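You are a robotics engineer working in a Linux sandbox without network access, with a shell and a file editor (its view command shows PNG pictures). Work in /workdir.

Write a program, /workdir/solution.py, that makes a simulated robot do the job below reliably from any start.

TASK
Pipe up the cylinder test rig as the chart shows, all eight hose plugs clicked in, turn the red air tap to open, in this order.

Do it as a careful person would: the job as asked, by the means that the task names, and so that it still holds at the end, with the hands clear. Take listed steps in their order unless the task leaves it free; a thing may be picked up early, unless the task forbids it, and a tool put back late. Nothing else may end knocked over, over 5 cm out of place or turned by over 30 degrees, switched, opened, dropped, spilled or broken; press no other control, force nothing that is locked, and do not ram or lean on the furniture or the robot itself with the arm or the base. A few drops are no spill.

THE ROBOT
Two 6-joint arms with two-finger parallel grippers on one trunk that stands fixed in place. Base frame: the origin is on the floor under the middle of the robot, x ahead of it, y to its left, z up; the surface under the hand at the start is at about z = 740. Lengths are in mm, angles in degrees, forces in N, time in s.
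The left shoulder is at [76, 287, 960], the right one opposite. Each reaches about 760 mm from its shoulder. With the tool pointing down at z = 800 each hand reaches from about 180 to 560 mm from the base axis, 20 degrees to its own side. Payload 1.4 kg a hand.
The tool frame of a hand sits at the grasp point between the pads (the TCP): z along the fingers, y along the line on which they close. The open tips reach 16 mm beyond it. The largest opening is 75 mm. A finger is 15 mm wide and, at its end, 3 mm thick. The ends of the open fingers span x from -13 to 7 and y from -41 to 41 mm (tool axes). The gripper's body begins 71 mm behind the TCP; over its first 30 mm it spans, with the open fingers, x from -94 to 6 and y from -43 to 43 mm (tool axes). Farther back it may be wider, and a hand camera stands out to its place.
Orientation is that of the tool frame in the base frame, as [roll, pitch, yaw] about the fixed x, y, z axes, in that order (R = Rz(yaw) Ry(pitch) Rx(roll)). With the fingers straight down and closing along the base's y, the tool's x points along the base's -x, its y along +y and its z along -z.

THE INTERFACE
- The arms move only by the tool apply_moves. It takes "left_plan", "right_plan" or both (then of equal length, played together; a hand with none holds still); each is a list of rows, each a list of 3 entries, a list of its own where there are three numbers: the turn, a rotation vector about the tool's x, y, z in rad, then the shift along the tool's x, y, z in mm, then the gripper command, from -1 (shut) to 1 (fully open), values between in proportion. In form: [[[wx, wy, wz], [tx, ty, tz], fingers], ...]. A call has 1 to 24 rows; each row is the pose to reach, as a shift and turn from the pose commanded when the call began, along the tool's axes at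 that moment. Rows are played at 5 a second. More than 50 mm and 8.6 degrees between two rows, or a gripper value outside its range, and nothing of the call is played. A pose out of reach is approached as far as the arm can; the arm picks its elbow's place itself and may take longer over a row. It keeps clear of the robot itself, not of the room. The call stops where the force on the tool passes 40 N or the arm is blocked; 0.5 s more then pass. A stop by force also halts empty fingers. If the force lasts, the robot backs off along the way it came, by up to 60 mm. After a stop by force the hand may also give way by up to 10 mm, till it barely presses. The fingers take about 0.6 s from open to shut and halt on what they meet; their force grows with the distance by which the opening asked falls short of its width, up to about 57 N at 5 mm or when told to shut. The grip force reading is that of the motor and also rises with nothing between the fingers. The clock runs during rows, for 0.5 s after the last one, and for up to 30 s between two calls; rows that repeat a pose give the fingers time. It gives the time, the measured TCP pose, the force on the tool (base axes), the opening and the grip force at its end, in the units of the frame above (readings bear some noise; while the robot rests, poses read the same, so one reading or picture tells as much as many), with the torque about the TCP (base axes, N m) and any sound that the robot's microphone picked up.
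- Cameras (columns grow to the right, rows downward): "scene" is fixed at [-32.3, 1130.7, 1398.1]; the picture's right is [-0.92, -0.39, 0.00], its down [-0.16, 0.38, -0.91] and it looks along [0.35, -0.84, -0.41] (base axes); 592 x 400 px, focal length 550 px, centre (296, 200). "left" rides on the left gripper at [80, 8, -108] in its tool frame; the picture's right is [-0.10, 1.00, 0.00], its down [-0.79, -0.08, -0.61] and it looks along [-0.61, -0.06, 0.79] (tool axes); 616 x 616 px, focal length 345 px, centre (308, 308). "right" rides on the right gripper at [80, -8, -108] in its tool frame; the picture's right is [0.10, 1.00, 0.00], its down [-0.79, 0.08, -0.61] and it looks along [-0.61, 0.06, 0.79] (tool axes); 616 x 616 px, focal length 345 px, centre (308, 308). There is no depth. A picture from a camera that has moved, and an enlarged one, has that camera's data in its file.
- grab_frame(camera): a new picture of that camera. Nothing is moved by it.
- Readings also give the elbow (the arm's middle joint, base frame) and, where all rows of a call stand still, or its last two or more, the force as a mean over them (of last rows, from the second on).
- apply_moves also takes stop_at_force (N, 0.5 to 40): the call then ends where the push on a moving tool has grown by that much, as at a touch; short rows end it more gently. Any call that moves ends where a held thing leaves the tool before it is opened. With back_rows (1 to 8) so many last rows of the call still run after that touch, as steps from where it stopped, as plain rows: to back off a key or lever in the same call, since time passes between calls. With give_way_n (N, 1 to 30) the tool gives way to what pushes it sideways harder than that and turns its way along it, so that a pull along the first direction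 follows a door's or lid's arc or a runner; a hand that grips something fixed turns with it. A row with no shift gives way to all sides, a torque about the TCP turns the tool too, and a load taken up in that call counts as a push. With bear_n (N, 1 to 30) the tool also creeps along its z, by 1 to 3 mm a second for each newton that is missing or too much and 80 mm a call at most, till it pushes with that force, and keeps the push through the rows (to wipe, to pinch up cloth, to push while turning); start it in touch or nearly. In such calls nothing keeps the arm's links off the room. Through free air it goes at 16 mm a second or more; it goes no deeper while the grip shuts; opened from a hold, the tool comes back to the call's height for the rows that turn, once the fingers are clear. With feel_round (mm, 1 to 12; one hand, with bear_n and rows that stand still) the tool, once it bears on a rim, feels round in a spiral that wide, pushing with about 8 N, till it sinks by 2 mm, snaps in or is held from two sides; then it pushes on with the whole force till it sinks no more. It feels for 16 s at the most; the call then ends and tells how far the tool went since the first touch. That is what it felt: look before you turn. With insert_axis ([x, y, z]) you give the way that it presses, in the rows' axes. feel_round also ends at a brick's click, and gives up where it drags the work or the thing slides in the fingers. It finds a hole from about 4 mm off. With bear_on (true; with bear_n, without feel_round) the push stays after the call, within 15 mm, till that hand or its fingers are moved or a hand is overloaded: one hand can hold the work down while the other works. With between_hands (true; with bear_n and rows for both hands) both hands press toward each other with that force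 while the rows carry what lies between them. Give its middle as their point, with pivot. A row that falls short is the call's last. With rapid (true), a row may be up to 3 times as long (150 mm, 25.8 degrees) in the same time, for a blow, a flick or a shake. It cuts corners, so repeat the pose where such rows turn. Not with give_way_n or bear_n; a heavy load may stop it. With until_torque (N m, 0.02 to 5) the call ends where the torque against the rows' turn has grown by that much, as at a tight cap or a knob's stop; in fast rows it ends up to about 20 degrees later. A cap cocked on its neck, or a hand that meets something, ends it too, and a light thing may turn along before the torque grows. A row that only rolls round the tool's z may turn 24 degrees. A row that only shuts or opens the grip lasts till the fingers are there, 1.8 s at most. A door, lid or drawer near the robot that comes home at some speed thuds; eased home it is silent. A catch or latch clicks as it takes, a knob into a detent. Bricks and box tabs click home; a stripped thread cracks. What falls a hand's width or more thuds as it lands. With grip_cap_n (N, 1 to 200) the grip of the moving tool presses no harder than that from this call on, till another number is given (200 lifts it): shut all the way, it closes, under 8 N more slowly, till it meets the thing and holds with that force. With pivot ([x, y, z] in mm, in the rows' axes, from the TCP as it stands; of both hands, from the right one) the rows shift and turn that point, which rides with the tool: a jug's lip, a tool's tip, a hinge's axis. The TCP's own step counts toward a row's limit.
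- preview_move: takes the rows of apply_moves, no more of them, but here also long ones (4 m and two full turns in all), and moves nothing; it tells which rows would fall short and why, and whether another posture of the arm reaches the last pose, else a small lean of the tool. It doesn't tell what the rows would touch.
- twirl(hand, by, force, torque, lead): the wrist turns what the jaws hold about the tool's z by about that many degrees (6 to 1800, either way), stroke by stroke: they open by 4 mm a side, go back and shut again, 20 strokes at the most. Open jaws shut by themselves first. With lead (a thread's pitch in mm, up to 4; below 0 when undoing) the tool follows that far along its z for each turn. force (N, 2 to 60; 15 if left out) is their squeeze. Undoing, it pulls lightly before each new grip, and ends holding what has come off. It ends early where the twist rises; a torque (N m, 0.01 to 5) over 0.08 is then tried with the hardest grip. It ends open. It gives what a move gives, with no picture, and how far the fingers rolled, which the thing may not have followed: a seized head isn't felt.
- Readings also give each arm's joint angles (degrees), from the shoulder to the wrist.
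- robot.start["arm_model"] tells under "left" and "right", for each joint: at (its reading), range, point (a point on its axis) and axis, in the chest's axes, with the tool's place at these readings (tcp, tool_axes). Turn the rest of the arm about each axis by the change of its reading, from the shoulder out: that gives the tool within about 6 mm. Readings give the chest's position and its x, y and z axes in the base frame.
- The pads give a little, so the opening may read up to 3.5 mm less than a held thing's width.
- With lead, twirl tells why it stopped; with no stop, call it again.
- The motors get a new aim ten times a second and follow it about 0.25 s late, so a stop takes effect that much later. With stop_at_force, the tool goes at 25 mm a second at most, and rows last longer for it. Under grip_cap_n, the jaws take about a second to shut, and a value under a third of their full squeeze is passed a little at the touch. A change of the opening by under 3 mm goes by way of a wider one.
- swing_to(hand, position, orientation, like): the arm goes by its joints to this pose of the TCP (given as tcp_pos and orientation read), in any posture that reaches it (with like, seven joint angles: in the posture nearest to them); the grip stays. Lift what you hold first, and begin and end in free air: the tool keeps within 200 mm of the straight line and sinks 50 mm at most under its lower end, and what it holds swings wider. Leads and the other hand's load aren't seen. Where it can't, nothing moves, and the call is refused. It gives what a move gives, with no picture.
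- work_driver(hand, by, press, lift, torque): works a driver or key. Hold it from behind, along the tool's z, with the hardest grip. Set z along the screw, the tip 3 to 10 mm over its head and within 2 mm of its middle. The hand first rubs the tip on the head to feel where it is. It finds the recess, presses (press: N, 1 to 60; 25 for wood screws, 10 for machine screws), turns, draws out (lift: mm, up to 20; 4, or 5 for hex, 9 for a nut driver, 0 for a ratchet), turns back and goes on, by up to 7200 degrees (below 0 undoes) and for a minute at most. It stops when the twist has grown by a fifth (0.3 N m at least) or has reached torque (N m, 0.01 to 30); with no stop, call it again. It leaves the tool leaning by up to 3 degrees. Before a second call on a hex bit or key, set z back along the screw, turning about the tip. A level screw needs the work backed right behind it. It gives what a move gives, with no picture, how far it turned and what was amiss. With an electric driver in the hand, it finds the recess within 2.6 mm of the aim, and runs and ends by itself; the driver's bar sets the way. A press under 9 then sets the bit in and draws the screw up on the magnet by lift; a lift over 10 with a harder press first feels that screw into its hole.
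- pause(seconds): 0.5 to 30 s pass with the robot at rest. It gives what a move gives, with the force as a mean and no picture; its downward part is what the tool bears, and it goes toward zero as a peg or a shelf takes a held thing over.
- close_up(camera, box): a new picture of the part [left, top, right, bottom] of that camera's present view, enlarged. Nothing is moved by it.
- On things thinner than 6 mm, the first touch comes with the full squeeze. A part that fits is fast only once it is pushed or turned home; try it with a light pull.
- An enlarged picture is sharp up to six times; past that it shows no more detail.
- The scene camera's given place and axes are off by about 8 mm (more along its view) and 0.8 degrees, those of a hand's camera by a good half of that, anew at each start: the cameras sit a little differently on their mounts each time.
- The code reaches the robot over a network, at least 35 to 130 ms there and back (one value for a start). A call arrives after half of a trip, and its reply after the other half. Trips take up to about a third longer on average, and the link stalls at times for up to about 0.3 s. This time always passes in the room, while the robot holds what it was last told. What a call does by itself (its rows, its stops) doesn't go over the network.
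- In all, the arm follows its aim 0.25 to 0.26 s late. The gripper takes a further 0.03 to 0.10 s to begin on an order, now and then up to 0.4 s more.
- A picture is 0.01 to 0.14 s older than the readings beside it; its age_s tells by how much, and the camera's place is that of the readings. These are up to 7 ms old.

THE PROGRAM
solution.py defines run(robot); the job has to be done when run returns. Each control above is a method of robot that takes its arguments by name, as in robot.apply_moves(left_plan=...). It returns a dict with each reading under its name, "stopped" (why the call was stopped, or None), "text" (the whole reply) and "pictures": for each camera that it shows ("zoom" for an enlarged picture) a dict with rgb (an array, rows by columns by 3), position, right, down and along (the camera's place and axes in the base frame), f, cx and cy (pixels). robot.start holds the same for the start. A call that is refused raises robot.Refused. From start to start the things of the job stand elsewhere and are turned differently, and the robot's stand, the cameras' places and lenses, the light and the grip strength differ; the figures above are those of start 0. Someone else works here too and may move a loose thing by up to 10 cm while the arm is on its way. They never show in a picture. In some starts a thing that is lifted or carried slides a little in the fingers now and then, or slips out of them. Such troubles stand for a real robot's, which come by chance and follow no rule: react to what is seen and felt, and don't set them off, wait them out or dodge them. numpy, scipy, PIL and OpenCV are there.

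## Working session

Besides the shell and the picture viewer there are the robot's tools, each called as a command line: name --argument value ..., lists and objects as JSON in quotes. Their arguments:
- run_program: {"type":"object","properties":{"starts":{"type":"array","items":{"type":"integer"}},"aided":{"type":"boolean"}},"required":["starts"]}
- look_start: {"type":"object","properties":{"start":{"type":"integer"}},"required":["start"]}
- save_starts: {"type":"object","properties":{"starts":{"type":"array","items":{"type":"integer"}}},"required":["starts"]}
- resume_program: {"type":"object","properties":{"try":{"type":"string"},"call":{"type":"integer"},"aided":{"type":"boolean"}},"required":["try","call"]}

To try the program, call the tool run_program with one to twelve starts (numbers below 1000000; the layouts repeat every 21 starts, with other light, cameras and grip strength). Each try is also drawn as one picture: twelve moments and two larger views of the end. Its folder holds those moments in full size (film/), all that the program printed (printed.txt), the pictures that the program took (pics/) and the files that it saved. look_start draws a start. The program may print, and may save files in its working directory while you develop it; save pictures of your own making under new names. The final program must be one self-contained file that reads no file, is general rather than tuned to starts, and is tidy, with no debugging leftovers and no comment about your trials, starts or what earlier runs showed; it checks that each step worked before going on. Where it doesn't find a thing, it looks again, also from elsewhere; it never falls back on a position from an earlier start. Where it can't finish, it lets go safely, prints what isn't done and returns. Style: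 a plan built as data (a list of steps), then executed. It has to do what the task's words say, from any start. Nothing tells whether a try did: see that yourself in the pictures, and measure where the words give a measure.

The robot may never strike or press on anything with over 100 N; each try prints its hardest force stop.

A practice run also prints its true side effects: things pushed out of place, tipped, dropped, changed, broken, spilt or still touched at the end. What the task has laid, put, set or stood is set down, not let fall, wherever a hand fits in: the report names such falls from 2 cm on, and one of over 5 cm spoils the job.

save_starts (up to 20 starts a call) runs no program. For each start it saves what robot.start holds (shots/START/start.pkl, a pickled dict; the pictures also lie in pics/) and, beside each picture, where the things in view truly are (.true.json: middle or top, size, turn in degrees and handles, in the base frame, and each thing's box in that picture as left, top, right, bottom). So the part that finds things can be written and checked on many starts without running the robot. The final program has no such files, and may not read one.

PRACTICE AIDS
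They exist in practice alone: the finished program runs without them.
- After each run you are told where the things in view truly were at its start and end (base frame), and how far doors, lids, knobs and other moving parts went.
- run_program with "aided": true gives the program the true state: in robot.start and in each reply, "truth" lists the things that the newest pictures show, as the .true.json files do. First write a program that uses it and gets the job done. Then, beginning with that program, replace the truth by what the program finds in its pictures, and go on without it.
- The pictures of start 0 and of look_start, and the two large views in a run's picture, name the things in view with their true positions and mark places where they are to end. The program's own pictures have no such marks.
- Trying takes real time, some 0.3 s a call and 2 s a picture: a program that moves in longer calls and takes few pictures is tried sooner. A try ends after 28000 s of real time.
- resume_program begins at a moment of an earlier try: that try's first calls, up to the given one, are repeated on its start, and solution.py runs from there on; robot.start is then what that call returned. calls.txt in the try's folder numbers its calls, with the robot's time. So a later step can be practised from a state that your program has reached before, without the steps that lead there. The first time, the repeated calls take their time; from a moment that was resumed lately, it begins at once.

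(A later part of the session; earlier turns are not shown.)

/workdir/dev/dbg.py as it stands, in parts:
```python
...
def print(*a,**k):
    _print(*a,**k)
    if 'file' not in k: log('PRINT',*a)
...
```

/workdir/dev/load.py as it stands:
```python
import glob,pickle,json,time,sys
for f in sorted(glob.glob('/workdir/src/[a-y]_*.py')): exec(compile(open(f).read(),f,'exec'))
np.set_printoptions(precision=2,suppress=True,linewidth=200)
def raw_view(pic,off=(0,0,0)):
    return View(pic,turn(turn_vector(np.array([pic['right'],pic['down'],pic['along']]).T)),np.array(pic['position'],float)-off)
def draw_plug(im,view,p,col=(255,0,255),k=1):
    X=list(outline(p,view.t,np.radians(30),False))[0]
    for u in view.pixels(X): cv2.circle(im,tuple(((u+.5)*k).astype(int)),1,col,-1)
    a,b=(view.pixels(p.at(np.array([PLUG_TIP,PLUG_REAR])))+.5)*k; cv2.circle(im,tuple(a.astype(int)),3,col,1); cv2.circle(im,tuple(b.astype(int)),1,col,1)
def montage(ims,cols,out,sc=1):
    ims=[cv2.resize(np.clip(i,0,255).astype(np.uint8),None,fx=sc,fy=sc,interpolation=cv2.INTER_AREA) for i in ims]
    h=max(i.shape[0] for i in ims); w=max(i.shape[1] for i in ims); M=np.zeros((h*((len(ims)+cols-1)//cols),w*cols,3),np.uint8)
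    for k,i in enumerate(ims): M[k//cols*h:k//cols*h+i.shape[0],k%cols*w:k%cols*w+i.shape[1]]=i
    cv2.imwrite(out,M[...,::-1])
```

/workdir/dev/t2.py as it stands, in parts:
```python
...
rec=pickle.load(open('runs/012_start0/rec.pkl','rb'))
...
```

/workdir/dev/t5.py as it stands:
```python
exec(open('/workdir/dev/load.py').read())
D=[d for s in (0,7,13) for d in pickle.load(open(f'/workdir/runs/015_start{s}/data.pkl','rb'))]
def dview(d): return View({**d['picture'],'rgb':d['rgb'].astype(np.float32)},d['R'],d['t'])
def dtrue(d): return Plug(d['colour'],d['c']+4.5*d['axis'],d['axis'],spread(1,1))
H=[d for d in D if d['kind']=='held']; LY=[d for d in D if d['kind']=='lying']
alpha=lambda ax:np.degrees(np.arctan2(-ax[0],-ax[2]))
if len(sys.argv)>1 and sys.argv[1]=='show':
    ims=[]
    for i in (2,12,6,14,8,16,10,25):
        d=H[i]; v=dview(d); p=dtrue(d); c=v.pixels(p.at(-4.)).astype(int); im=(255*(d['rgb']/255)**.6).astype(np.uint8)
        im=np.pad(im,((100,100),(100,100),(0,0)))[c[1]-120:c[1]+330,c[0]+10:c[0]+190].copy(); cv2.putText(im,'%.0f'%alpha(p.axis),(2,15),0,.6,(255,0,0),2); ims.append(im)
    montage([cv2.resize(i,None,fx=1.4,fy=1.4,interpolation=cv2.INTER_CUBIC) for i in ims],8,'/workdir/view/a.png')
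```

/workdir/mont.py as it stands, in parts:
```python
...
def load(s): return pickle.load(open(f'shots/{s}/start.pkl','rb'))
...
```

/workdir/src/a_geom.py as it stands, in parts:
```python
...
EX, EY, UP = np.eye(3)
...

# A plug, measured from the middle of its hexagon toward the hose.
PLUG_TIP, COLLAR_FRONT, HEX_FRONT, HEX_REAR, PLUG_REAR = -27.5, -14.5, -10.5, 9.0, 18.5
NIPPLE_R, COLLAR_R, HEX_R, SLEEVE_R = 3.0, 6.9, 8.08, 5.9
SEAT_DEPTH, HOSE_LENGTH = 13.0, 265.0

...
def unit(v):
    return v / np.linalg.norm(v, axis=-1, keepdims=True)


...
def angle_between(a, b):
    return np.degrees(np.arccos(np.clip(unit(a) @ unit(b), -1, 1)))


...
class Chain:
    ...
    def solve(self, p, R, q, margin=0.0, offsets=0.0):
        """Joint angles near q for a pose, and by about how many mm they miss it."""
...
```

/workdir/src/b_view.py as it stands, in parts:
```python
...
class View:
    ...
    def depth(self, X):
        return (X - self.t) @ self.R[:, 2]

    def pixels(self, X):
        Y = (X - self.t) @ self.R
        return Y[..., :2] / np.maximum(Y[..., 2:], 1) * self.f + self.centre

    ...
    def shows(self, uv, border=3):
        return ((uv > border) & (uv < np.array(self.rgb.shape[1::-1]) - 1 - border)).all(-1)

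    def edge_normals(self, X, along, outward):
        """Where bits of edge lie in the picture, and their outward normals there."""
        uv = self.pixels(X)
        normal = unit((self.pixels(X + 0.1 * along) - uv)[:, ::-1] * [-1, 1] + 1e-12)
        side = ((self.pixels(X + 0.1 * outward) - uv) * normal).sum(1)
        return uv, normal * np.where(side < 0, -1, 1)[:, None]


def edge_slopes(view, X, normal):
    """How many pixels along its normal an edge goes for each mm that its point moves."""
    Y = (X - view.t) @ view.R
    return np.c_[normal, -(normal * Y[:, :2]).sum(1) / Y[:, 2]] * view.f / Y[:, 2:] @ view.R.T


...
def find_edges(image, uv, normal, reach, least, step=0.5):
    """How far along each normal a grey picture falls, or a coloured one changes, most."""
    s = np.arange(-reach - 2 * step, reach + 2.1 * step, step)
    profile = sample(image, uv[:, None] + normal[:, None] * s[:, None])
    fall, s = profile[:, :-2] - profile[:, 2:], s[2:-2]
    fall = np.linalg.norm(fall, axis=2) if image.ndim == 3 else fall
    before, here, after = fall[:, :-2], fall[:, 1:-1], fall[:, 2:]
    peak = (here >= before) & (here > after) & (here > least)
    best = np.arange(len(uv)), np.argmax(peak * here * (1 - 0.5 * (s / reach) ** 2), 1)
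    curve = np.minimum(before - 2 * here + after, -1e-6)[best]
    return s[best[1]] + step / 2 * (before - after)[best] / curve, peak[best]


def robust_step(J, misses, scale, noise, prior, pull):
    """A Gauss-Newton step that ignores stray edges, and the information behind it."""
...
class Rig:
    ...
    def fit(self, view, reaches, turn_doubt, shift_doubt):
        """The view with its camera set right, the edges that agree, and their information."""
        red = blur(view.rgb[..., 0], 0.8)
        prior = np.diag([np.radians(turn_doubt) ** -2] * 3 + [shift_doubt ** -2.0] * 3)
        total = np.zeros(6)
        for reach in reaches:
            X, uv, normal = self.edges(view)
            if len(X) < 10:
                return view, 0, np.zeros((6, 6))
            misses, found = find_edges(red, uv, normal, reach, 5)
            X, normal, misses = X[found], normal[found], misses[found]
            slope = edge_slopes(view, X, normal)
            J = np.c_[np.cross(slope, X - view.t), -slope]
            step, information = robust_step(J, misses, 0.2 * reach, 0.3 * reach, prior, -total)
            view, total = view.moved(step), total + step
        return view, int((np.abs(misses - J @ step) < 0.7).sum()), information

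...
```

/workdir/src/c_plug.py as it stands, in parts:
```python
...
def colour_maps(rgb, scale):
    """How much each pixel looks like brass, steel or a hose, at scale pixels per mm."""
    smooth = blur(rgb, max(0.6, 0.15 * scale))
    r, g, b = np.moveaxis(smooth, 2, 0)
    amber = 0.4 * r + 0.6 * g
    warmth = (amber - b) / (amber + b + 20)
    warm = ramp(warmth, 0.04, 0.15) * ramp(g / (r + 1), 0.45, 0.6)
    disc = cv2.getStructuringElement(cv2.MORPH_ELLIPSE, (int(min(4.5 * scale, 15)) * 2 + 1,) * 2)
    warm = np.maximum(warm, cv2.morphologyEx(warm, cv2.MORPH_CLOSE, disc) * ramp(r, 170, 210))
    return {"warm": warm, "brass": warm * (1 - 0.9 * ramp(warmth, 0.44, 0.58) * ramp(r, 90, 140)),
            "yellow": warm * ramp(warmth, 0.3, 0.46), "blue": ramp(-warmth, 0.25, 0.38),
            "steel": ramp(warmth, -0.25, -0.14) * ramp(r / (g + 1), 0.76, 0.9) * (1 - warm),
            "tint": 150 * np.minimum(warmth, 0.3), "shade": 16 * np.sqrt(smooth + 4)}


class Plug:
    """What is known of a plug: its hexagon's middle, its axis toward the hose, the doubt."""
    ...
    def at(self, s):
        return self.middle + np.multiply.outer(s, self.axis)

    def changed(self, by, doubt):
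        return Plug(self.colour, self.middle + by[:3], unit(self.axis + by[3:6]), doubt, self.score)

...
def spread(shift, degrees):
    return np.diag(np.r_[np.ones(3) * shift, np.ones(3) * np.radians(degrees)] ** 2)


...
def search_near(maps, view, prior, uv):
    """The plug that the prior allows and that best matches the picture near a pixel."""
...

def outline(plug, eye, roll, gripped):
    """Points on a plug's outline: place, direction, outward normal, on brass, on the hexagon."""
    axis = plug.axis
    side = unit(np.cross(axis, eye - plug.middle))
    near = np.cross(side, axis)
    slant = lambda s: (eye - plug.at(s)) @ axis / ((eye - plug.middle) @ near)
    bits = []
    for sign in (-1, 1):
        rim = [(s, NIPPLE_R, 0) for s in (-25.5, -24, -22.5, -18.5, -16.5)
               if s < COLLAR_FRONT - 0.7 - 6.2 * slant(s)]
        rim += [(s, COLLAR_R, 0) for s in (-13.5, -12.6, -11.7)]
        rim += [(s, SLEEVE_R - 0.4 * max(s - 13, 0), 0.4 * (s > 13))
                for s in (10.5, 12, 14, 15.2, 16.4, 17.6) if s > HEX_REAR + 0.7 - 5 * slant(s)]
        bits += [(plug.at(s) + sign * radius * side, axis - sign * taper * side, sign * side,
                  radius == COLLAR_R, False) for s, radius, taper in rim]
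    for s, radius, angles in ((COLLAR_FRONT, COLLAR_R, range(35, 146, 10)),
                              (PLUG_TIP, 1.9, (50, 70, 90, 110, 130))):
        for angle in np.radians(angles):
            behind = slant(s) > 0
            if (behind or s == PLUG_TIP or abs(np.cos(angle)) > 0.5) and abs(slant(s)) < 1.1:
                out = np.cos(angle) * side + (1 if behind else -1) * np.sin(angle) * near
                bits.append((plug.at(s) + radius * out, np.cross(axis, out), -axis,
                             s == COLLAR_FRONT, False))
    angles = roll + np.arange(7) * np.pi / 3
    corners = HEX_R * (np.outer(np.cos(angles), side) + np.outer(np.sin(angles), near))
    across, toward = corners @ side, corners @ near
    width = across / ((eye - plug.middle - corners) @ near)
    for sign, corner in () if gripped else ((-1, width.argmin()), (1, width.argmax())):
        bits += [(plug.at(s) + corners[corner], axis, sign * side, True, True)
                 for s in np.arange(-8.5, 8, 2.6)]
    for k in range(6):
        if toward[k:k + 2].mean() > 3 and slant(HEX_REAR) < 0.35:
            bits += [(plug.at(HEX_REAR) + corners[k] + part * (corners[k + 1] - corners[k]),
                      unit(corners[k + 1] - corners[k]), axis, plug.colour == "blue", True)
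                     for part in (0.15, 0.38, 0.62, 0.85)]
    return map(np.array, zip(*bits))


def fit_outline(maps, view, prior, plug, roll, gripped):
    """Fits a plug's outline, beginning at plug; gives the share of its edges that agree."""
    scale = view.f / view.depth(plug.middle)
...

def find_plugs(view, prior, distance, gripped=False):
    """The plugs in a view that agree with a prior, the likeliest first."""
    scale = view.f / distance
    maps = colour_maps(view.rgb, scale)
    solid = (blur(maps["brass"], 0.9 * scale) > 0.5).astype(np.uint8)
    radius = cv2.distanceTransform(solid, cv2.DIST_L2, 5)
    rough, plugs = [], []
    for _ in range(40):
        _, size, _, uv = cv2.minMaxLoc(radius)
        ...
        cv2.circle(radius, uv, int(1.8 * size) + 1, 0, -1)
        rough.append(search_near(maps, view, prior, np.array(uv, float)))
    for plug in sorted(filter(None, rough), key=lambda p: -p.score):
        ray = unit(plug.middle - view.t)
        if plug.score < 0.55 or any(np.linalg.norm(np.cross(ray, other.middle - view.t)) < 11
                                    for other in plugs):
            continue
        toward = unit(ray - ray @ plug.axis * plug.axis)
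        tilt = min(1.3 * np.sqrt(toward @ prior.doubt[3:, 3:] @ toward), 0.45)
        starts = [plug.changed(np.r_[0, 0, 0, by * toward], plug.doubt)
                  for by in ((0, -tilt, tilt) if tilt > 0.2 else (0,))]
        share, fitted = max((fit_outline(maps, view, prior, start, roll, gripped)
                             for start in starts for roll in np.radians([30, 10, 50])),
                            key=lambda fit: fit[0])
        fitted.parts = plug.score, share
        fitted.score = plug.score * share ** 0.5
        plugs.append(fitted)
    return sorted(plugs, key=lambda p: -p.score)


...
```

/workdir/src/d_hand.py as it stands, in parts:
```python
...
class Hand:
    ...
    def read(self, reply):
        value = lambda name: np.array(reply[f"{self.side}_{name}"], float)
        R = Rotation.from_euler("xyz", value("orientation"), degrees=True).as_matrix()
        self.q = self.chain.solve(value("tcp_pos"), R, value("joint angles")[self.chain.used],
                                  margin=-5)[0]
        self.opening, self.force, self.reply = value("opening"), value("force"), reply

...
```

View /workdir/view/a.png

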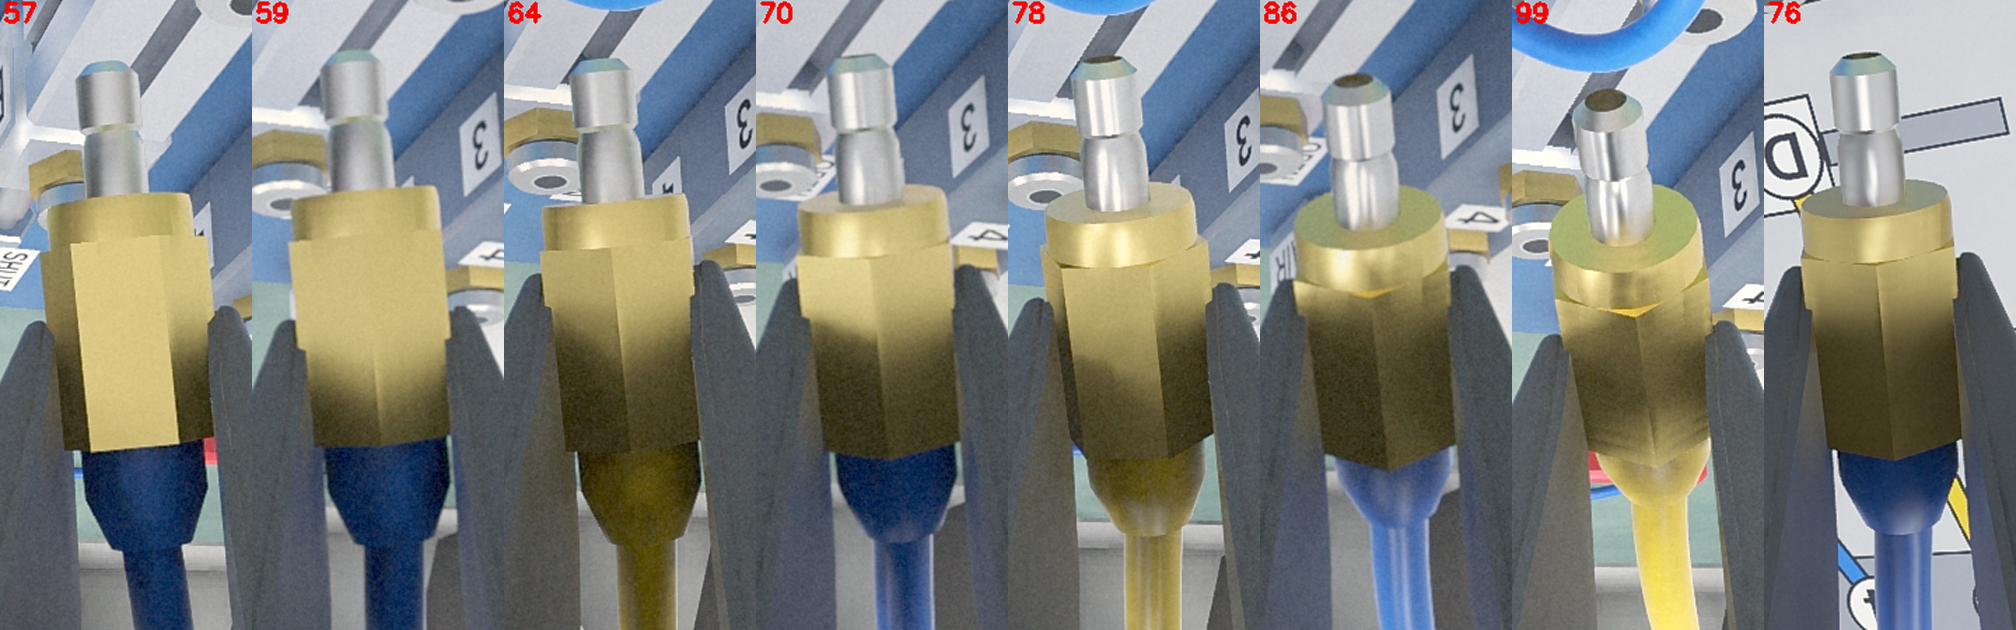

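```bash
cd /workdir && cp src/c_plug.py dev/c_plug_old.py && python3 - <<'E'
s=open('src/c_plug.py').read()
a=s.index('def outline('); b=s.index('def find_plugs(')
new='''def outline(plug, eye, roll, gripped):
    """The visible edges of a plug: points on them, their directions, which are the hexagon's."""
    side = unit(np.cross(plug.axis, eye - plug.middle))
    axes = np.array([side, np.cross(side, plug.axis), plug.axis])
    bits = []
    for s, count in RIMS:
        radius = PROFILE[np.abs(PROFILE[:, 0] - s).argmin(), 1]
        bits += [(radius * np.cos(a), radius * np.sin(a), s, -np.sin(a), np.cos(a), 0, 0)
                 for a in (np.arange(count) + 0.5) * 2 * np.pi / count]
    for s in FLANKS:
        radius, wider = np.interp([s, s + 0.1], *PROFILE.T)
        bits += [(sign * radius, 0, s, sign * (wider - radius), 0, 0.1, 0) for sign in (-1, 1)]
    corners = [HEX_R * np.array([np.cos(a), np.sin(a)]) for a in roll + np.arange(7) * np.pi / 3]
    for a, b in zip(corners, corners[1:]):
        bits += [(*a, s, 0, 0, 1, 1) for s in (-9.5, -8, -4, 0, 4, 7.5)]
        bits += [(*(a + part * (b - a)), s, *(b - a), 0, 1)
                 for part in (0.14, 0.38, 0.62, 0.86) for s in (HEX_FRONT, HEX_REAR)]
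    bits = np.array(bits)
    X, sight = bits[:, :3], unit(axes @ (eye - plug.middle) - bits[:, :3])
    passed = X + sight * np.array([0.5, 1.2, 2.5, 4, 6, 9, 12])[:, None, None]
    solid = np.interp(passed[..., 2], *PROFILE.T, left=0, right=0)
    seen = (np.hypot(passed[..., 0], passed[..., 1]) > solid - 0.15).all(0)
    seen &= ~((bits[:, 6] > 0) & (bits[:, 5] > 0) & (X[:, 1] < -0.5))
    seen &= np.linalg.norm(np.cross(unit(bits[:, 3:6]), sight), axis=1) > 0.5
    if gripped:
        seen &= (X[:, 2] < -7) | (np.abs(X[:, 0]) < 5.6)
    outline.local = bits[seen]
    return plug.middle + X[seen] @ axes, unit(bits[seen, 3:6]) @ axes, bits[seen, 6]


def fit_outline(maps, view, prior, plug, roll, gripped, reaches):
    """Fits a plug's edges to a picture, beginning at plug; tells how well they then lie."""
    scale = view.f / view.depth(plug.middle)
    firm = np.diag([0.0] * 6 + [25.0])
    firm[:6, :6] = np.linalg.inv(prior.doubt)
    firm[3:6, 3:6] += 1e3 * np.outer(plug.axis, plug.axis)
    aim = prior.axis if prior.axis.any() else unit(np.linalg.solve(firm[3:6, 3:6], plug.axis))
    for reach in reaches:
        X, along, angular = outline(plug, view.t, roll, gripped)
        uv, normal = view.edge_normals(X, along, along)
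        misses, strength = find_edges(maps["edges"], uv, normal, max(reach * scale, 1.5), 2,
                                      max(0.5, 0.1 * scale))
        found = (strength > 0) & view.shows(uv)
        slope = edge_slopes(view, X, normal)
        twist = np.cross(X - plug.middle, slope)
        J = np.c_[slope, np.cross(twist, plug.axis), angular * (twist @ plug.axis)][found]
        tolerance = max(0.2 * reach * scale, 0.35)
        step, information = robust_step(J, misses[found], tolerance, 2 * tolerance, firm,
                                        np.r_[prior.middle - plug.middle, aim - plug.axis, 0])
        plug, roll = plug.changed(step, np.linalg.inv(information + firm)[:6, :6]), roll + step[6]
    agreed = np.tanh(strength[found] / 8) / (1 + ((misses[found] - J @ step) / (1.5 * tolerance)) ** 2)
    fit_outline.last = outline.local[found], misses[found] - J @ step, strength[found], slope[found], X[found]
    return agreed.sum() / len(X), plug, roll


'''
s=s[:a]+new+s[b:]
s=s.replace('"tint": 150 * np.minimum(warmth, 0.3), "shade": 16 * np.sqrt(smooth + 4)}','"edges": np.dstack([12 * np.sqrt(smooth + 4), 100 * np.minimum(warmth, 0.3)])}')
open('src/c_plug.py','w').write(s)
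s=open('src/b_view.py').read()
s=s.replace("    return s[best[1]] + step / 2 * (before - after)[best] / curve, peak[best]","    return s[best[1]] + step / 2 * (before - after)[best] / curve, (peak * here)[best]")
s=s.replace("            X, normal, misses = X[found], normal[found], misses[found]","            X, normal, misses = X[found > 0], normal[found > 0], misses[found > 0]")
open('src/b_view.py','w').write(s)
s=open('src/a_geom.py').read()
a=s.index('# A plug, measured'); b=s.index('SEAT_DEPTH, HOSE')
s=s[:a]+'''# A plug, measured from the middle of its hexagon toward the hose: its radius along the way,
# where it has round rims (and how many points stand for each), where its flanks are sampled.
PLUG_TIP, HEX_FRONT, HEX_REAR, PLUG_REAR, HEX_R = -27.5, -10.5, 9.0, 18.5, 8.08
PROFILE = np.array([(PLUG_TIP, 1.9), (-26.3, 2.9), (-21.0, 2.9), (-14.51, 2.9), (-14.5, 6.8),
                    (8.99, 7.0), (HEX_REAR, 5.8), (13.0, 5.8), (PLUG_REAR, 3.7)])
RIMS = ((PLUG_TIP, 8), (-26.3, 8), (-21.0, 8), (-14.51, 10), (-14.5, 28), (PLUG_REAR, 10))
FLANKS = (-25.5, -24, -22.5, -17.5, -16.2, -13.7, -12.6, -11.5, 10.5, 12, 14, 15.2, 16.4, 17.6)
'''+s[b:]
open('src/a_geom.py','w').write(s)
E
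cat > dev/t6.py <<'E'
exec(open('/workdir/dev/t5.py').read())
import collections
res=collections.defaultdict(list); ims=[]
for d in H+LY:
    v=dview(d); t=dtrue(d); g=d['kind']=='held'; maps=colour_maps(v.rgb,v.f/v.depth(t.middle))
    pr=Plug(t.colour,t.middle,t.axis,spread([1.5,1.5,1.5] if g else [3,3,1],[.7,1,.7] if g else [2,2,.7]))
    sh,p,roll=max((fit_outline(maps,v,pr,pr,r,g,(2.5,1.8,1.2,.8,.6)) for r in np.radians([0,15,30,45])),key=lambda f:f[0])
    sh,p,roll=fit_outline(maps,v,pr,p,roll,g,(.7,.7))
    B,m,st,sl,X=fit_outline.last; rad=unit(X-p.at(B[:,2]))
    for b,mi,s,slope,r in zip(B,m,st,sl,rad):
        if s<5: continue
        if abs(b[5])>0: key=('flank' if not b[6] else 'hexlong',round(b[2],1) if not b[6] else 0); res[key].append((mi,0,slope@r))
        else: res[('rim',round(b[2],2))].append((mi,slope@p.axis,slope@r))
    print(d['kind'][0],d['colour'][0],'%.2f'%sh,(p.middle-t.middle).round(1),'%.1f'%angle_between(p.axis,t.axis),end=' | ')
    im=(255*(d['rgb']/255)**.6).astype(np.uint8); im=cv2.resize(im,None,fx=1.5,fy=1.5)
    for u in v.pixels(outline(p,v.t,roll,g)[0]): cv2.circle(im,tuple(((u+.5)*1.5).astype(int)),1,(255,0,255),-1)
    c=(v.pixels(p.at(-4.))*1.5).astype(int); ims.append(np.pad(im,((300,300),(300,300),(0,0)))[c[1]:c[1]+600,c[0]+190:c[0]+410])
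print()
for k in sorted(res):
    A=np.array(res[k]); f=least_squares(lambda x:np.r_[A[:,1:]@x-A[:,0],x*.5],[0,0],loss='cauchy',f_scale=.7); print(k,len(A),'ds,dr',f.x,'mad px %.2f'%np.median(np.abs(f.fun)))
montage([ims[i] for i in (2,12,6,14,8,16,10,31,36)],9,'/workdir/view/a.png')
E
python3 dev/t6.py
```

```text
h b 0.53 [ 0.4  0.9 -0.4] 0.4 | h b 0.61 [-0.1 -0.6 -0.6] 0.4 | h b 0.53 [-0.1  0.2 -0.6] 0.7 | h b 0.58 [ 0.5 -0.5  0.1] 0.8 | h b 0.62 [ 0.   0.4 -0.5] 0.5 | h b 0.63 [-0.1 -0.7 -0.4] 0.4 | h y 0.55 [ 0.  -0.6 -0.1] 0.6 | h y 0.64 [-0.4 -0.5 -0.4] 0.8 | h y 0.58 [ 0.1 -0.4 -0.3] 0.4 | h y 0.61 [-0.  -0.5 -0.4] 0.5 | h y 0.54 [-0.5 -0.4 -0.2] 0.3 | h y 0.57 [-0.6 -0.4  0.5] 0.5 | h b 0.48 [ 0.4 -0.5 -0. ] 0.3 | h b 0.60 [ 0.1 -0.  -0.4] 0.4 | h b 0.58 [ 0.6 -0.1 -0.8] 0.3 | h b 0.70 [-0.1  0.2 -0.5] 0.3 | h b 0.60 [-0.8 -1.   0.6] 0.3 | h b 0.61 [-0.6  0.2  0.4] 0.2 | h y 0.56 [ 0.3 -0.4 -1.2] 0.3 | h y 0.63 [-0.2 -0.5 -0.4] 0.5 | h y 0.61 [ 0.5 -0.3 -0.3] 0.2 | h y 0.65 [ 0.2 -0.2 -0.8] 0.8 | h y 0.57 [1.1 0.9 0. ] 0.2 | h y 0.54 [-0.4 -0.9  0.2] 0.6 | h b 0.61 [0.3 0.4 0.1] 0.4 | h b 0.58 [ 0.6 -0.6 -0.2] 0.6 | h b 0.60 [ 0.8 -0.1 -0.8] 0.1 | h b 0.67 [ 0.2 -0.1 -0.1] 0.3 | h b 0.58 [0.2 0.6 0.2] 0.2 | h b 0.59 [ 0.2 -1.  -0.2] 0.1 | l b 0.49 [-1.8  0.2  0.4] 0.5 | l b 0.28 [ 0.8  1.1 -0.5] 3.2 | l b 0.28 [ 0.2 -0.5 -0.3] 0.8 | l y 0.47 [-1.7  1.2  0.2] 0.6 | l y 0.48 [-1.7 -0.5  0.3] 0.5 | l y 0.51 [-1.2  1.7  0.5] 0.4 | l b 0.18 [ 0.8  1.1 -0.2] 2.8 | l b 0.28 [ 0.2  1.7 -0.4] 0.6 | l b 0.50 [-2.2  0.3  0.9] 0.4 | l y 0.48 [-0.6  0.7  0. ] 0.1 | l y 0.47 [-1.4 -0.6  0.4] 0.7 | l y 0.44 [-0.5 -0.7 -0.2] 0.9 | l b 0.44 [-0.9  2.   0.4] 0.1 | l b 0.52 [-1.1  0.2  0.4] 0.8 | l b 0.51 [-0.8  2.   0.4] 0.6 | l y 0.24 [ 0.8  2.2 -0.4] 1.7 | 
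('flank', np.float64(-25.5)) 85 ds,dr [0.   0.06] mad px 0.35
('flank', np.float64(-24.0)) 87 ds,dr [0.   0.08] mad px 0.33
('flank', np.float64(-22.5)) 88 ds,dr [0.   0.07] mad px 0.43
('flank', np.float64(-17.5)) 90 ds,dr [0.   0.08] mad px 0.49
('flank', np.float64(-16.2)) 89 ds,dr [0.   0.05] mad px 0.43
('flank', np.float64(-13.7)) 88 ds,dr [0.   0.07] mad px 0.47
('flank', np.float64(-12.6)) 88 ds,dr [0.   0.11] mad px 0.47
('flank', np.float64(-11.5)) 86 ds,dr [0.   0.12] mad px 0.43
('flank', np.float64(10.5)) 20 ds,dr [ 0.   -0.01] mad px 0.49
('flank', np.float64(12.0)) 28 ds,dr [0.   0.01] mad px 0.61
('flank', np.float64(14.0)) 62 ds,dr [0.  0.2] mad px 0.61
('flank', np.float64(15.2)) 66 ds,dr [0.  0.2] mad px 0.57
('flank', np.float64(16.4)) 65 ds,dr [0.   0.16] mad px 0.51
('flank', np.float64(17.6)) 65 ds,dr [0.   0.11] mad px 0.59
('hexlong', 0) 175 ds,dr [ 0.   -0.41] mad px 1.93
('rim', np.float64(-27.5)) 171 ds,dr [ 0.04 -0.22] mad px 0.34
('rim', np.float64(-26.3)) 117 ds,dr [0.02 0.11] mad px 0.29
('rim', np.float64(-21.0)) 98 ds,dr [-0.03 -0.22] mad px 1.45
('rim', np.float64(-14.51)) 126 ds,dr [ 0.13 -0.17] mad px 0.40
('rim', np.float64(-14.5)) 694 ds,dr [ 0.   -0.04] mad px 0.27
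('rim', np.float64(-10.5)) 304 ds,dr [-0.03 -0.03] mad px 0.85
('rim', np.float64(9.0)) 290 ds,dr [-0.4  0.1] mad px 1.39
('rim', np.float64(18.5)) 145 ds,dr [0.01 0.07] mad px 0.69
```

View /workdir/view/a.png

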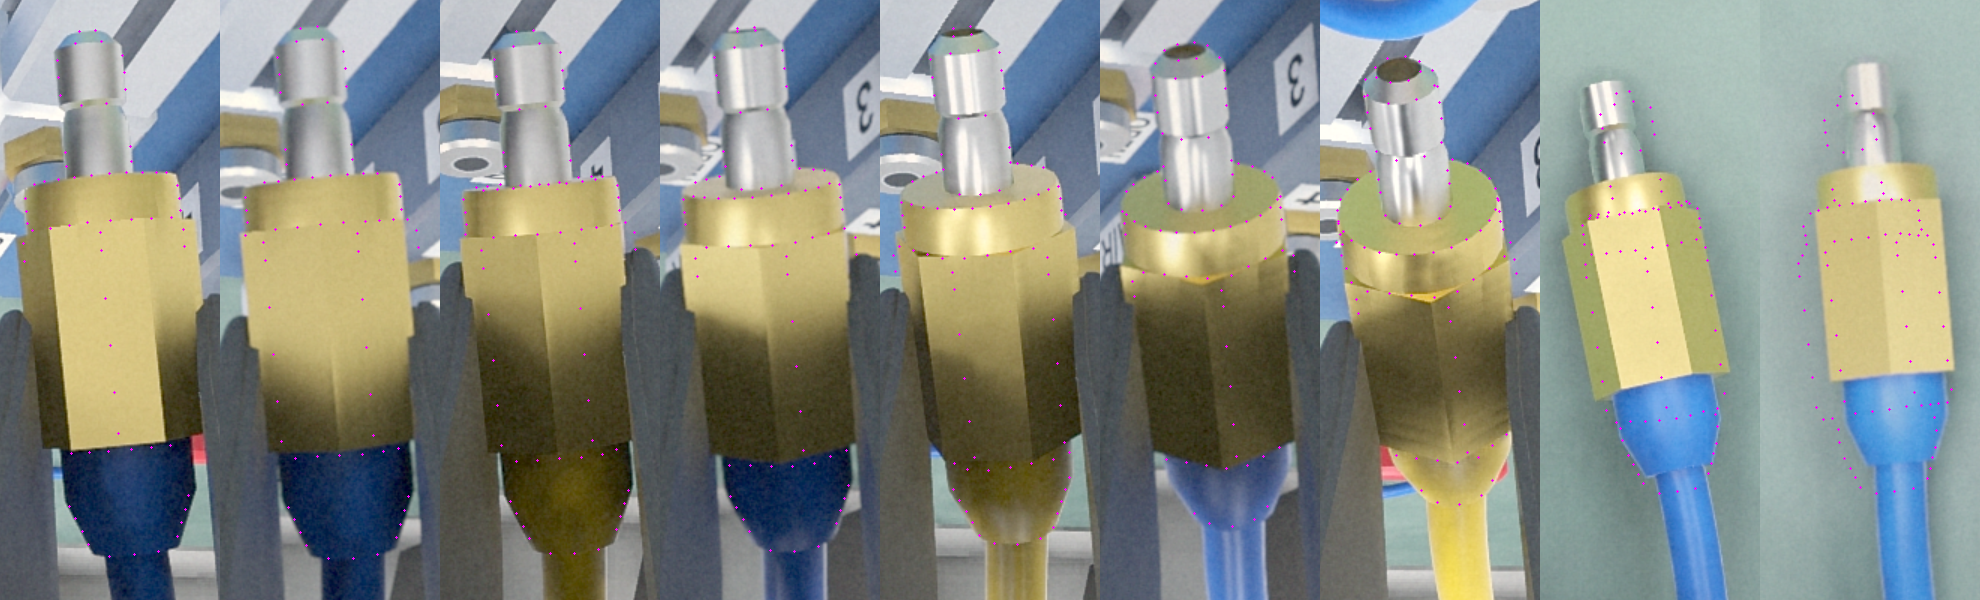

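```bash
cd /workdir && python3 - <<'E'
def sub(f,a,b):
    s=open(f).read(); assert a in s,(f,a); open(f,'w').write(s.replace(a,b))
sub('src/c_plug.py','angular * (twist @ plug.axis)]','-angular * (twist @ plug.axis)]')
sub('src/a_geom.py','[(PLUG_TIP, 1.9), (-26.3, 2.9), (-21.0, 2.9), (-14.51, 2.9), (-14.5, 6.8),\n                    (8.99, 7.0), (HEX_REAR, 5.8), (13.0, 5.8), (PLUG_REAR, 3.7)]','[(PLUG_TIP, 1.7), (-26.3, 3.0), (-21.0, 3.0), (-14.51, 2.9), (-14.5, 6.85),\n                    (HEX_REAR - 0.01, 7.0), (HEX_REAR, 5.8), (13.5, 5.8), (PLUG_REAR, 3.8)]')
sub('src/a_geom.py','-10.5, 9.0, 18.5','-10.5, 8.6, 18.5')
sub('dev/t6.py',"    sh,p,roll=max((fit_outline(maps,v,pr,pr,r,g,","    p0=pr if g else search_near(maps,v,pr,v.pixels(pr.middle))\n    sh,p,roll=max((fit_outline(maps,v,pr,p0,r,g,")
E
python3 dev/t6.py
```

```text
h b 0.75 [ 0.3  0.9 -0.2] 0.5 | h b 0.81 [-0.3 -0.6 -0.2] 0.4 | h b 0.77 [ 0.   0.3 -0.8] 0.9 | h b 0.80 [ 0.4 -0.4  0.2] 0.9 | h b 0.80 [-0.   0.3 -0.4] 0.5 | h b 0.75 [-0.2 -0.8 -0.1] 0.4 | h y 0.74 [-0.1 -0.6  0.2] 0.5 | h y 0.79 [-0.6 -0.5  0.1] 0.8 | h y 0.76 [-0.2 -0.5  0.4] 0.4 | h y 0.78 [-0.1 -0.5 -0.3] 0.5 | h y 0.74 [-0.6 -0.4 -0.1] 0.4 | h y 0.69 [-0.7 -0.4  0.6] 0.5 | h b 0.67 [ 0.4 -0.5  0.1] 0.5 | h b 0.79 [-0.2 -0.1  0.2] 0.4 | h b 0.75 [ 0.5 -0.1 -0.5] 0.3 | h b 0.85 [-0.3  0.2 -0.1] 0.3 | h b 0.73 [-0.5 -0.9  0. ] 0.2 | h b 0.71 [-0.8  0.2  0.7] 0.1 | h y 0.67 [-0.1 -0.4 -0.3] 0.3 | h y 0.75 [-0.3 -0.5 -0.2] 0.5 | h y 0.71 [ 0.4 -0.2 -0.2] 0.5 | h y 0.76 [-0.  -0.2 -0.4] 0.8 | h y 0.67 [0.9 0.9 0.4] 0.2 | h y 0.67 [-0.2 -0.9 -0.4] 0.7 | h b 0.82 [ 0.4  0.5 -0.1] 0.7 | h b 0.77 [ 0.6 -0.6 -0.1] 0.7 | h b 0.82 [ 0.6 -0.  -0.5] 0.3 | h b 0.81 [-0.  -0.1  0.2] 0.3 | h b 0.77 [0.1 0.7 0.3] 0.3 | h b 0.75 [-0.  -0.9  0.2] 0.3 | l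 b 0.80 [-1.7  0.1  1.6] 0.1 | l b 0.40 [-2.9  2.2  0.1] 4.4 | l b 0.54 [-1.8  2.4  1.1] 3.5 | l y 0.76 [-1.6  1.5  1.5] 0.1 | l y 0.72 [-1.7 -0.6  0.9] 0.5 | l y 0.73 [-1.3  1.7  0.7] 0.3 | l b 0.66 [-3.1  1.7  2.2] 0.7 | l b 0.67 [-3.7  0.2  1.8] 0.5 | l b 0.69 [-2.3  0.1  1.3] 0.4 | l y 0.67 [-0.6  1.   1.7] 0.5 | l y 0.72 [-1.7 -0.4  1.1] 0.2 | l y 0.68 [-1.  -0.6  0.6] 0.1 | l b 0.77 [-1.   2.   1.5] 0.3 | l b 0.73 [-1.2  0.3  0.9] 0.8 | l b 0.79 [-0.8  1.9  0.4] 0.4 | l y 0.74 [-2.9  1.1  1. ] 0.5 | 
('flank', np.float64(-25.5)) 84 ds,dr [ 0.   -0.02] mad px 0.28
('flank', np.float64(-24.0)) 87 ds,dr [ 0.   -0.01] mad px 0.24
('flank', np.float64(-22.5)) 90 ds,dr [ 0.   -0.01] mad px 0.30
('flank', np.float64(-17.5)) 92 ds,dr [0.   0.05] mad px 0.35
('flank', np.float64(-16.2)) 92 ds,dr [0.   0.05] mad px 0.37
('flank', np.float64(-13.7)) 91 ds,dr [0.   0.03] mad px 0.43
('flank', np.float64(-12.6)) 92 ds,dr [0.   0.09] mad px 0.44
('flank', np.float64(-11.5)) 92 ds,dr [0.  0.1] mad px 0.38
('flank', np.float64(10.5)) 28 ds,dr [0.   0.15] mad px 0.88
('flank', np.float64(12.0)) 32 ds,dr [0.   0.16] mad px 0.86
('flank', np.float64(14.0)) 28 ds,dr [0.   0.14] mad px 0.53
('flank', np.float64(15.2)) 67 ds,dr [0.   0.09] mad px 0.37
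('flank', np.float64(16.4)) 69 ds,dr [0.   0.08] mad px 0.26
('flank', np.float64(17.6)) 71 ds,dr [0.   0.07] mad px 0.33
('hexlong', 0) 568 ds,dr [0.  0.1] mad px 0.20
('rim', np.float64(-27.5)) 178 ds,dr [ 0.03 -0.02] mad px 0.29
('rim', np.float64(-26.3)) 120 ds,dr [0.01 0.01] mad px 0.32
('rim', np.float64(-21.0)) 108 ds,dr [-0.03 -0.25] mad px 1.82
('rim', np.float64(-14.51)) 129 ds,dr [ 0.14 -0.17] mad px 0.41
('rim', np.float64(-14.5)) 716 ds,dr [ 0.   -0.07] mad px 0.27
('rim', np.float64(-10.5)) 331 ds,dr [-0.02  0.07] mad px 0.44
('rim', np.float64(8.6)) 320 ds,dr [-0.01 -0.07] mad px 0.29
('rim', np.float64(18.5)) 151 ds,dr [0.03 0.04] mad px 0.40
```

```bash
cd /workdir && python3 - <<'E'
def sub(f,a,b):
    s=open(f).read(); assert a in s,(f,a); open(f,'w').write(s.replace(a,b))
sub('src/a_geom.py','(-21.0, 3.0), (-14.51, 2.9), (-14.5, 6.85),\n                    (HEX_REAR - 0.01, 7.0), (HEX_REAR, 5.8), (13.5, 5.8), (PLUG_REAR, 3.8)]','(-14.51, 3.0), (-14.5, 6.85),\n                    (HEX_REAR - 0.01, 7.0), (HEX_REAR, 5.9), (13.5, 5.9), (PLUG_REAR, 3.85)]')
sub('src/a_geom.py','(-26.3, 8), (-21.0, 8), (-14.51, 10)','(-26.3, 8), (-14.51, 8)')
s=open('src/c_plug.py').read()
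a=s.index('        tilt = min(1.3'); b=s.index('        plugs.append(fitted)')
s=s[:a]+'''        tilts = [by for by in (0, -0.18, 0.18, -0.4, 0.4, -0.7, 0.7)
                 if by ** 2 <= 4 * toward @ prior.doubt[3:, 3:] @ toward]
        fits = [fit_outline(maps, view, prior, plug.changed(np.r_[0, 0, 0, by * toward], None),
                            roll, gripped, (2.5, 1.6, 1.0))
                for by in tilts for roll in np.radians([30, 10, 50])]
        share, fitted, _ = max((fit_outline(maps, view, prior, *fit[1:], gripped, (1.2, 0.8, 0.6, 0.6))
                                for fit in sorted(fits, key=lambda fit: -fit[0])[:3]),
                               key=lambda fit: fit[0])
        fitted.parts = plug.score, share
        fitted.score = plug.score * share ** 0.5
'''+s[b:]
open('src/c_plug.py','w').write(s)
E
cat > dev/t7.py <<'E'
exec(open('/workdir/dev/t5.py').read())
t0=time.time()
for d in H:
    v=dview(d); t=dtrue(d); a=np.radians(60)
    pr=Plug(t.colour,[-2,0,10],-np.array([np.sin(a),0,np.cos(a)]),spread([6,.8,6],[22,1.5,22]))
    f=find_plugs(v,pr,v.depth(pr.middle),True)
    print('%.0f'%alpha(t.axis),*[f'{(p.middle-t.middle).round(1)} {alpha(p.axis)-alpha(t.axis):.1f} {np.round(p.parts,2)}' for p in f],end=' | ')
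print(time.time()-t0)
for d in LY:
    v=dview(d); t=dtrue(d); pr=Plug(t.colour,t.middle+[2,3,0],t.axis,spread([8,8,1.5],[10,10,3]))
    f=find_plugs(v,pr,v.depth(pr.middle))
    print(*[f'{(p.middle-t.middle).round(1)} t{angle_between(p.axis,UP):.1f} {np.round(p.parts,2)}' for p in f],end=' | ')
print()
for d in pickle.load(open('/workdir/runs/014_start0/rec.pkl','rb')):
    v=dview(d); f=find_plugs(v,Plug('blue',d['prior'][1],d['prior'][2],spread([6,.8,6],[22,1.5,22])),140,True); print(*[f'{(p.at(-4.5)-d["true"][0]).round(1)} {alpha(p.axis):.1f} {np.round(p.parts,2)}' for p in f],end=' | ')
E
python3 dev/t7.py; cat dev/t1.py dev/t2.py
```

```text
67 [ 0.2  0.9 -0.1] -0.7 [1.  0.8] | 67 [-0.3 -0.6 -0.1] -0.2 [1.   0.85] | 57 [-0.   0.3 -0.7] -0.0 [1.   0.78] | 58 [ 0.4 -0.4  0.2] -0.3 [0.96 0.8 ] | 78 [-0.1  0.3 -0.3] 0.2 [0.97 0.83] | 79 [-0.5 -0.8  0.3] -0.8 [0.97 0.81] | 64 [-0.2 -0.6  0.3] -0.3 [0.99 0.74] | 63 [-0.9 -0.5  0.4] -1.3 [0.99 0.79] [-10.9  -0.8  -7.5] -54.0 [0.67 0.37] | 78 [-0.5 -0.5  0.8] -0.6 [0.95 0.78] [-13.4  -0.5 -13.1] -80.9 [0.74 0.36] | 78 [-0.2 -0.6 -0. ] -0.9 [0.96 0.81] [-18.3  -0.8 -10.8] 85.8 [0.77 0.23] | 99 [-0.8 -0.4  0.1] -0.7 [0.92 0.74] [-20.   -0.4 -15.6] 4.6 [0.74 0.29] | 99 [ 1.3 -0.1 -8.1] -14.5 [0.93 0.42] [-22.2  -1.  -14.9] -105.1 [0.79 0.36] | 59 [ 0.3 -0.5  0.3] 0.8 [1.   0.68] | 59 [-0.3 -0.1  0.4] -0.1 [0.99 0.77] | 70 [ 0.5 -0.1 -0.5] 0.4 [1.   0.77] | 70 [-0.4  0.2  0. ] -0.0 [1.   0.83] | 86 [-0.6 -0.9  0.1] -0.0 [0.89 0.73] | 86 [-1.   0.2  0.9] -0.6 [0.86 0.73] | 63 [-0.7 -0.4  0.2] -1.3 [1.   0.64] [-13.4  -0.9  -9.7] -52.0 [0.83 0.35] | 64 [-0.5 -0.6  0. ] -0.9 [0.98 0.71] | 77 [ 0.3 -0.2 -0.1] -0.2 [0.87 0.71] | 78 [-0.3 -0.3 -0.2] -1.5 [0.9  0.79] | 98 [0.9 0.9 0.5] -0.1 [0.9  0.68] | 99 [-0.4 -0.9 -0.5] -1.7 [0.88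 0.62] | 75 [0.2 0.5 0.2] -0.5 [1.   0.83] | 76 [ 0.3 -0.6  0.2] -1.2 [0.97 0.82] | 77 [ 0.6 -0.  -0.5] -0.1 [0.97 0.81] | 77 [-0.2 -0.1  0.5] -0.6 [0.96 0.82] | 87 [-0.   0.7  0.5] -0.3 [0.87 0.76] | 86 [-0.1 -0.9  0.4] -0.5 [0.88 0.75] | 5.425194978713989
[-1.7  0.3  2. ] t90.1 [1.   0.81] | [-2.2  2.1  2.1] t82.0 [0.98 0.66] | [-1.4  2.   0.9] t83.1 [1.   0.79] | [-1.5  1.6  2. ] t90.1 [1.   0.79] | [-1.8 -0.6  1.2] t89.6 [1.   0.72] | [-1.4  1.7  0.8] t89.7 [1.   0.73] | [-3.1  1.7  2.6] t91.5 [0.93 0.69] | [-3.7  0.3  2.3] t88.8 [1.   0.69] | [-2.3  0.1  1.5] t89.5 [1.   0.71] | [-0.6  1.1  2.2] t89.6 [1.   0.73] | [-1.7 -0.4  1.3] t89.7 [0.99 0.75] [-16.9  24.2   1.4] t89.8 [0.99 0.71] | [-1.1 -0.7  0.7] t90.1 [1.   0.66] [-16.1  29.8   0.5] t89.7 [0.98 0.65] | [-1.1  2.   1.7] t90.2 [1.   0.77] | [-1.2  0.3  1. ] t89.0 [0.98 0.76] | [-0.8  1.9  0.3] t89.9 [1.   0.81] | [-2.9  1.1  1.3] t90.2 [1.   0.78] | 
[-0.2 -0.4 -0.5] 70.7 [0.99 0.78] | [ 0.2 -0.9 -0.1] 70.7 [0.99 0.79] | [ 0.6  0.4 -1.5] 70.6 [0.99 0.77] | [ 0.3 -0.1 -0. ] 70.6 [0.99 0.79] | [ 0.4 -1.2  0. ] 70.6 [0.99 0.79] | [ 1.3  1.1 -1.4] 70.6 [1.   0.77] | [ 0.6  0.8 -1. ] 68.6 [1.   0.76] | exec(open('/workdir/dev/load.py').read())
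E=[];F=[];M=[];crops=[]; t0=time.time()
for tag,pic,w,R,t,TP,off in pickle.load(open('dev/set1.pkl','rb')):
    v=View(dict(pic,rgb=pic['rgb']*w),R,t+[0,0,2]); used=set()
    for p in lying_plugs(v,'yellow')+lying_plugs(v,'blue'):
        c=p.at(-4.5)+off; k=min(range(len(TP)),key=lambda k:np.linalg.norm(c-TP[k]['centre'])); t=TP[k]; e=c-t['centre']
        dy=(np.degrees(np.arctan2(p.axis[1],p.axis[0]))+90-t['yaw']+180)%360-180
        if np.linalg.norm(e)<15 and abs(dy)<30 and t['name'][0]==p.colour[0]: E.append(np.r_[e,dy,p.score,p.parts]); used.add(k)
        elif p.middle[0]<60 and not(-40<p.middle[1]<270 and p.middle[0]>-200):
            F.append((p.score,f'{tag}{p.colour[0]} {p.parts[0]:.2f} {p.parts[1]:.2f} e{np.linalg.norm(e):.0f}')); x,y=np.clip(v.pixels(p.middle).astype(int),25,590); crops.append((p.score,cv2.resize(v.rgb[y-24:y+25,x-18:x+19],None,fx=2,fy=2)))
    for k,t in enumerate(TP):
        u=v.pixels(np.array(t['centre'])-off)
        if k not in used and v.shows(u,25) and u[1]<250: M.append(tag)
E=np.array(E); print(len(E),time.time()-t0,np.median(E,0),E.std(0),np.percentile(E,[0,2,5,95,100],axis=0),sep='\n'); F.sort(reverse=True); print(len(F),[f'{a:.2f} {b}' for a,b in F[:16]],np.percentile([f[0] for f in F],[50,90])); print(len(M),M[:30])
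montage([c for _,c in sorted(crops,key=lambda c:-c[0])[:16]],16,'view/a.png')
exec(open('/workdir/dev/load.py').read())
rec=pickle.load(open('runs/012_start0/rec.pkl','rb'))
rec+=[('blue',r[0],r[1],r[2],r[3],np.array([-5.9,0,11]),-np.array([np.sin(1.66),0,np.cos(1.66)])) for r in pickle.load(open('runs/006_start0/rec.pkl','rb'))[0]]
al=lambda p:round(np.degrees(np.arctan2(-p.axis[0],-p.axis[2])),1); ims=[]
for colour,pic,g,R,t,m,a in rec:
    v=View(pic,R,t); v.rgb=v.rgb*g.astype(np.float32); t0=time.time()
    fs=find_plugs(v,Plug(colour,[-3,0,9],-np.array([.87,0,.5]),spread([5,.6,5],[25,2,25])),140,True)
    print(colour,m,al(Plug(0,m,a,0)),'->',[(f.middle,al(f),np.round(f.parts,2),np.sqrt(np.diag(f.doubt))[[0,2,5]]*[1,1,57]) for f in fs[:1]],round(time.time()-t0,2))
```

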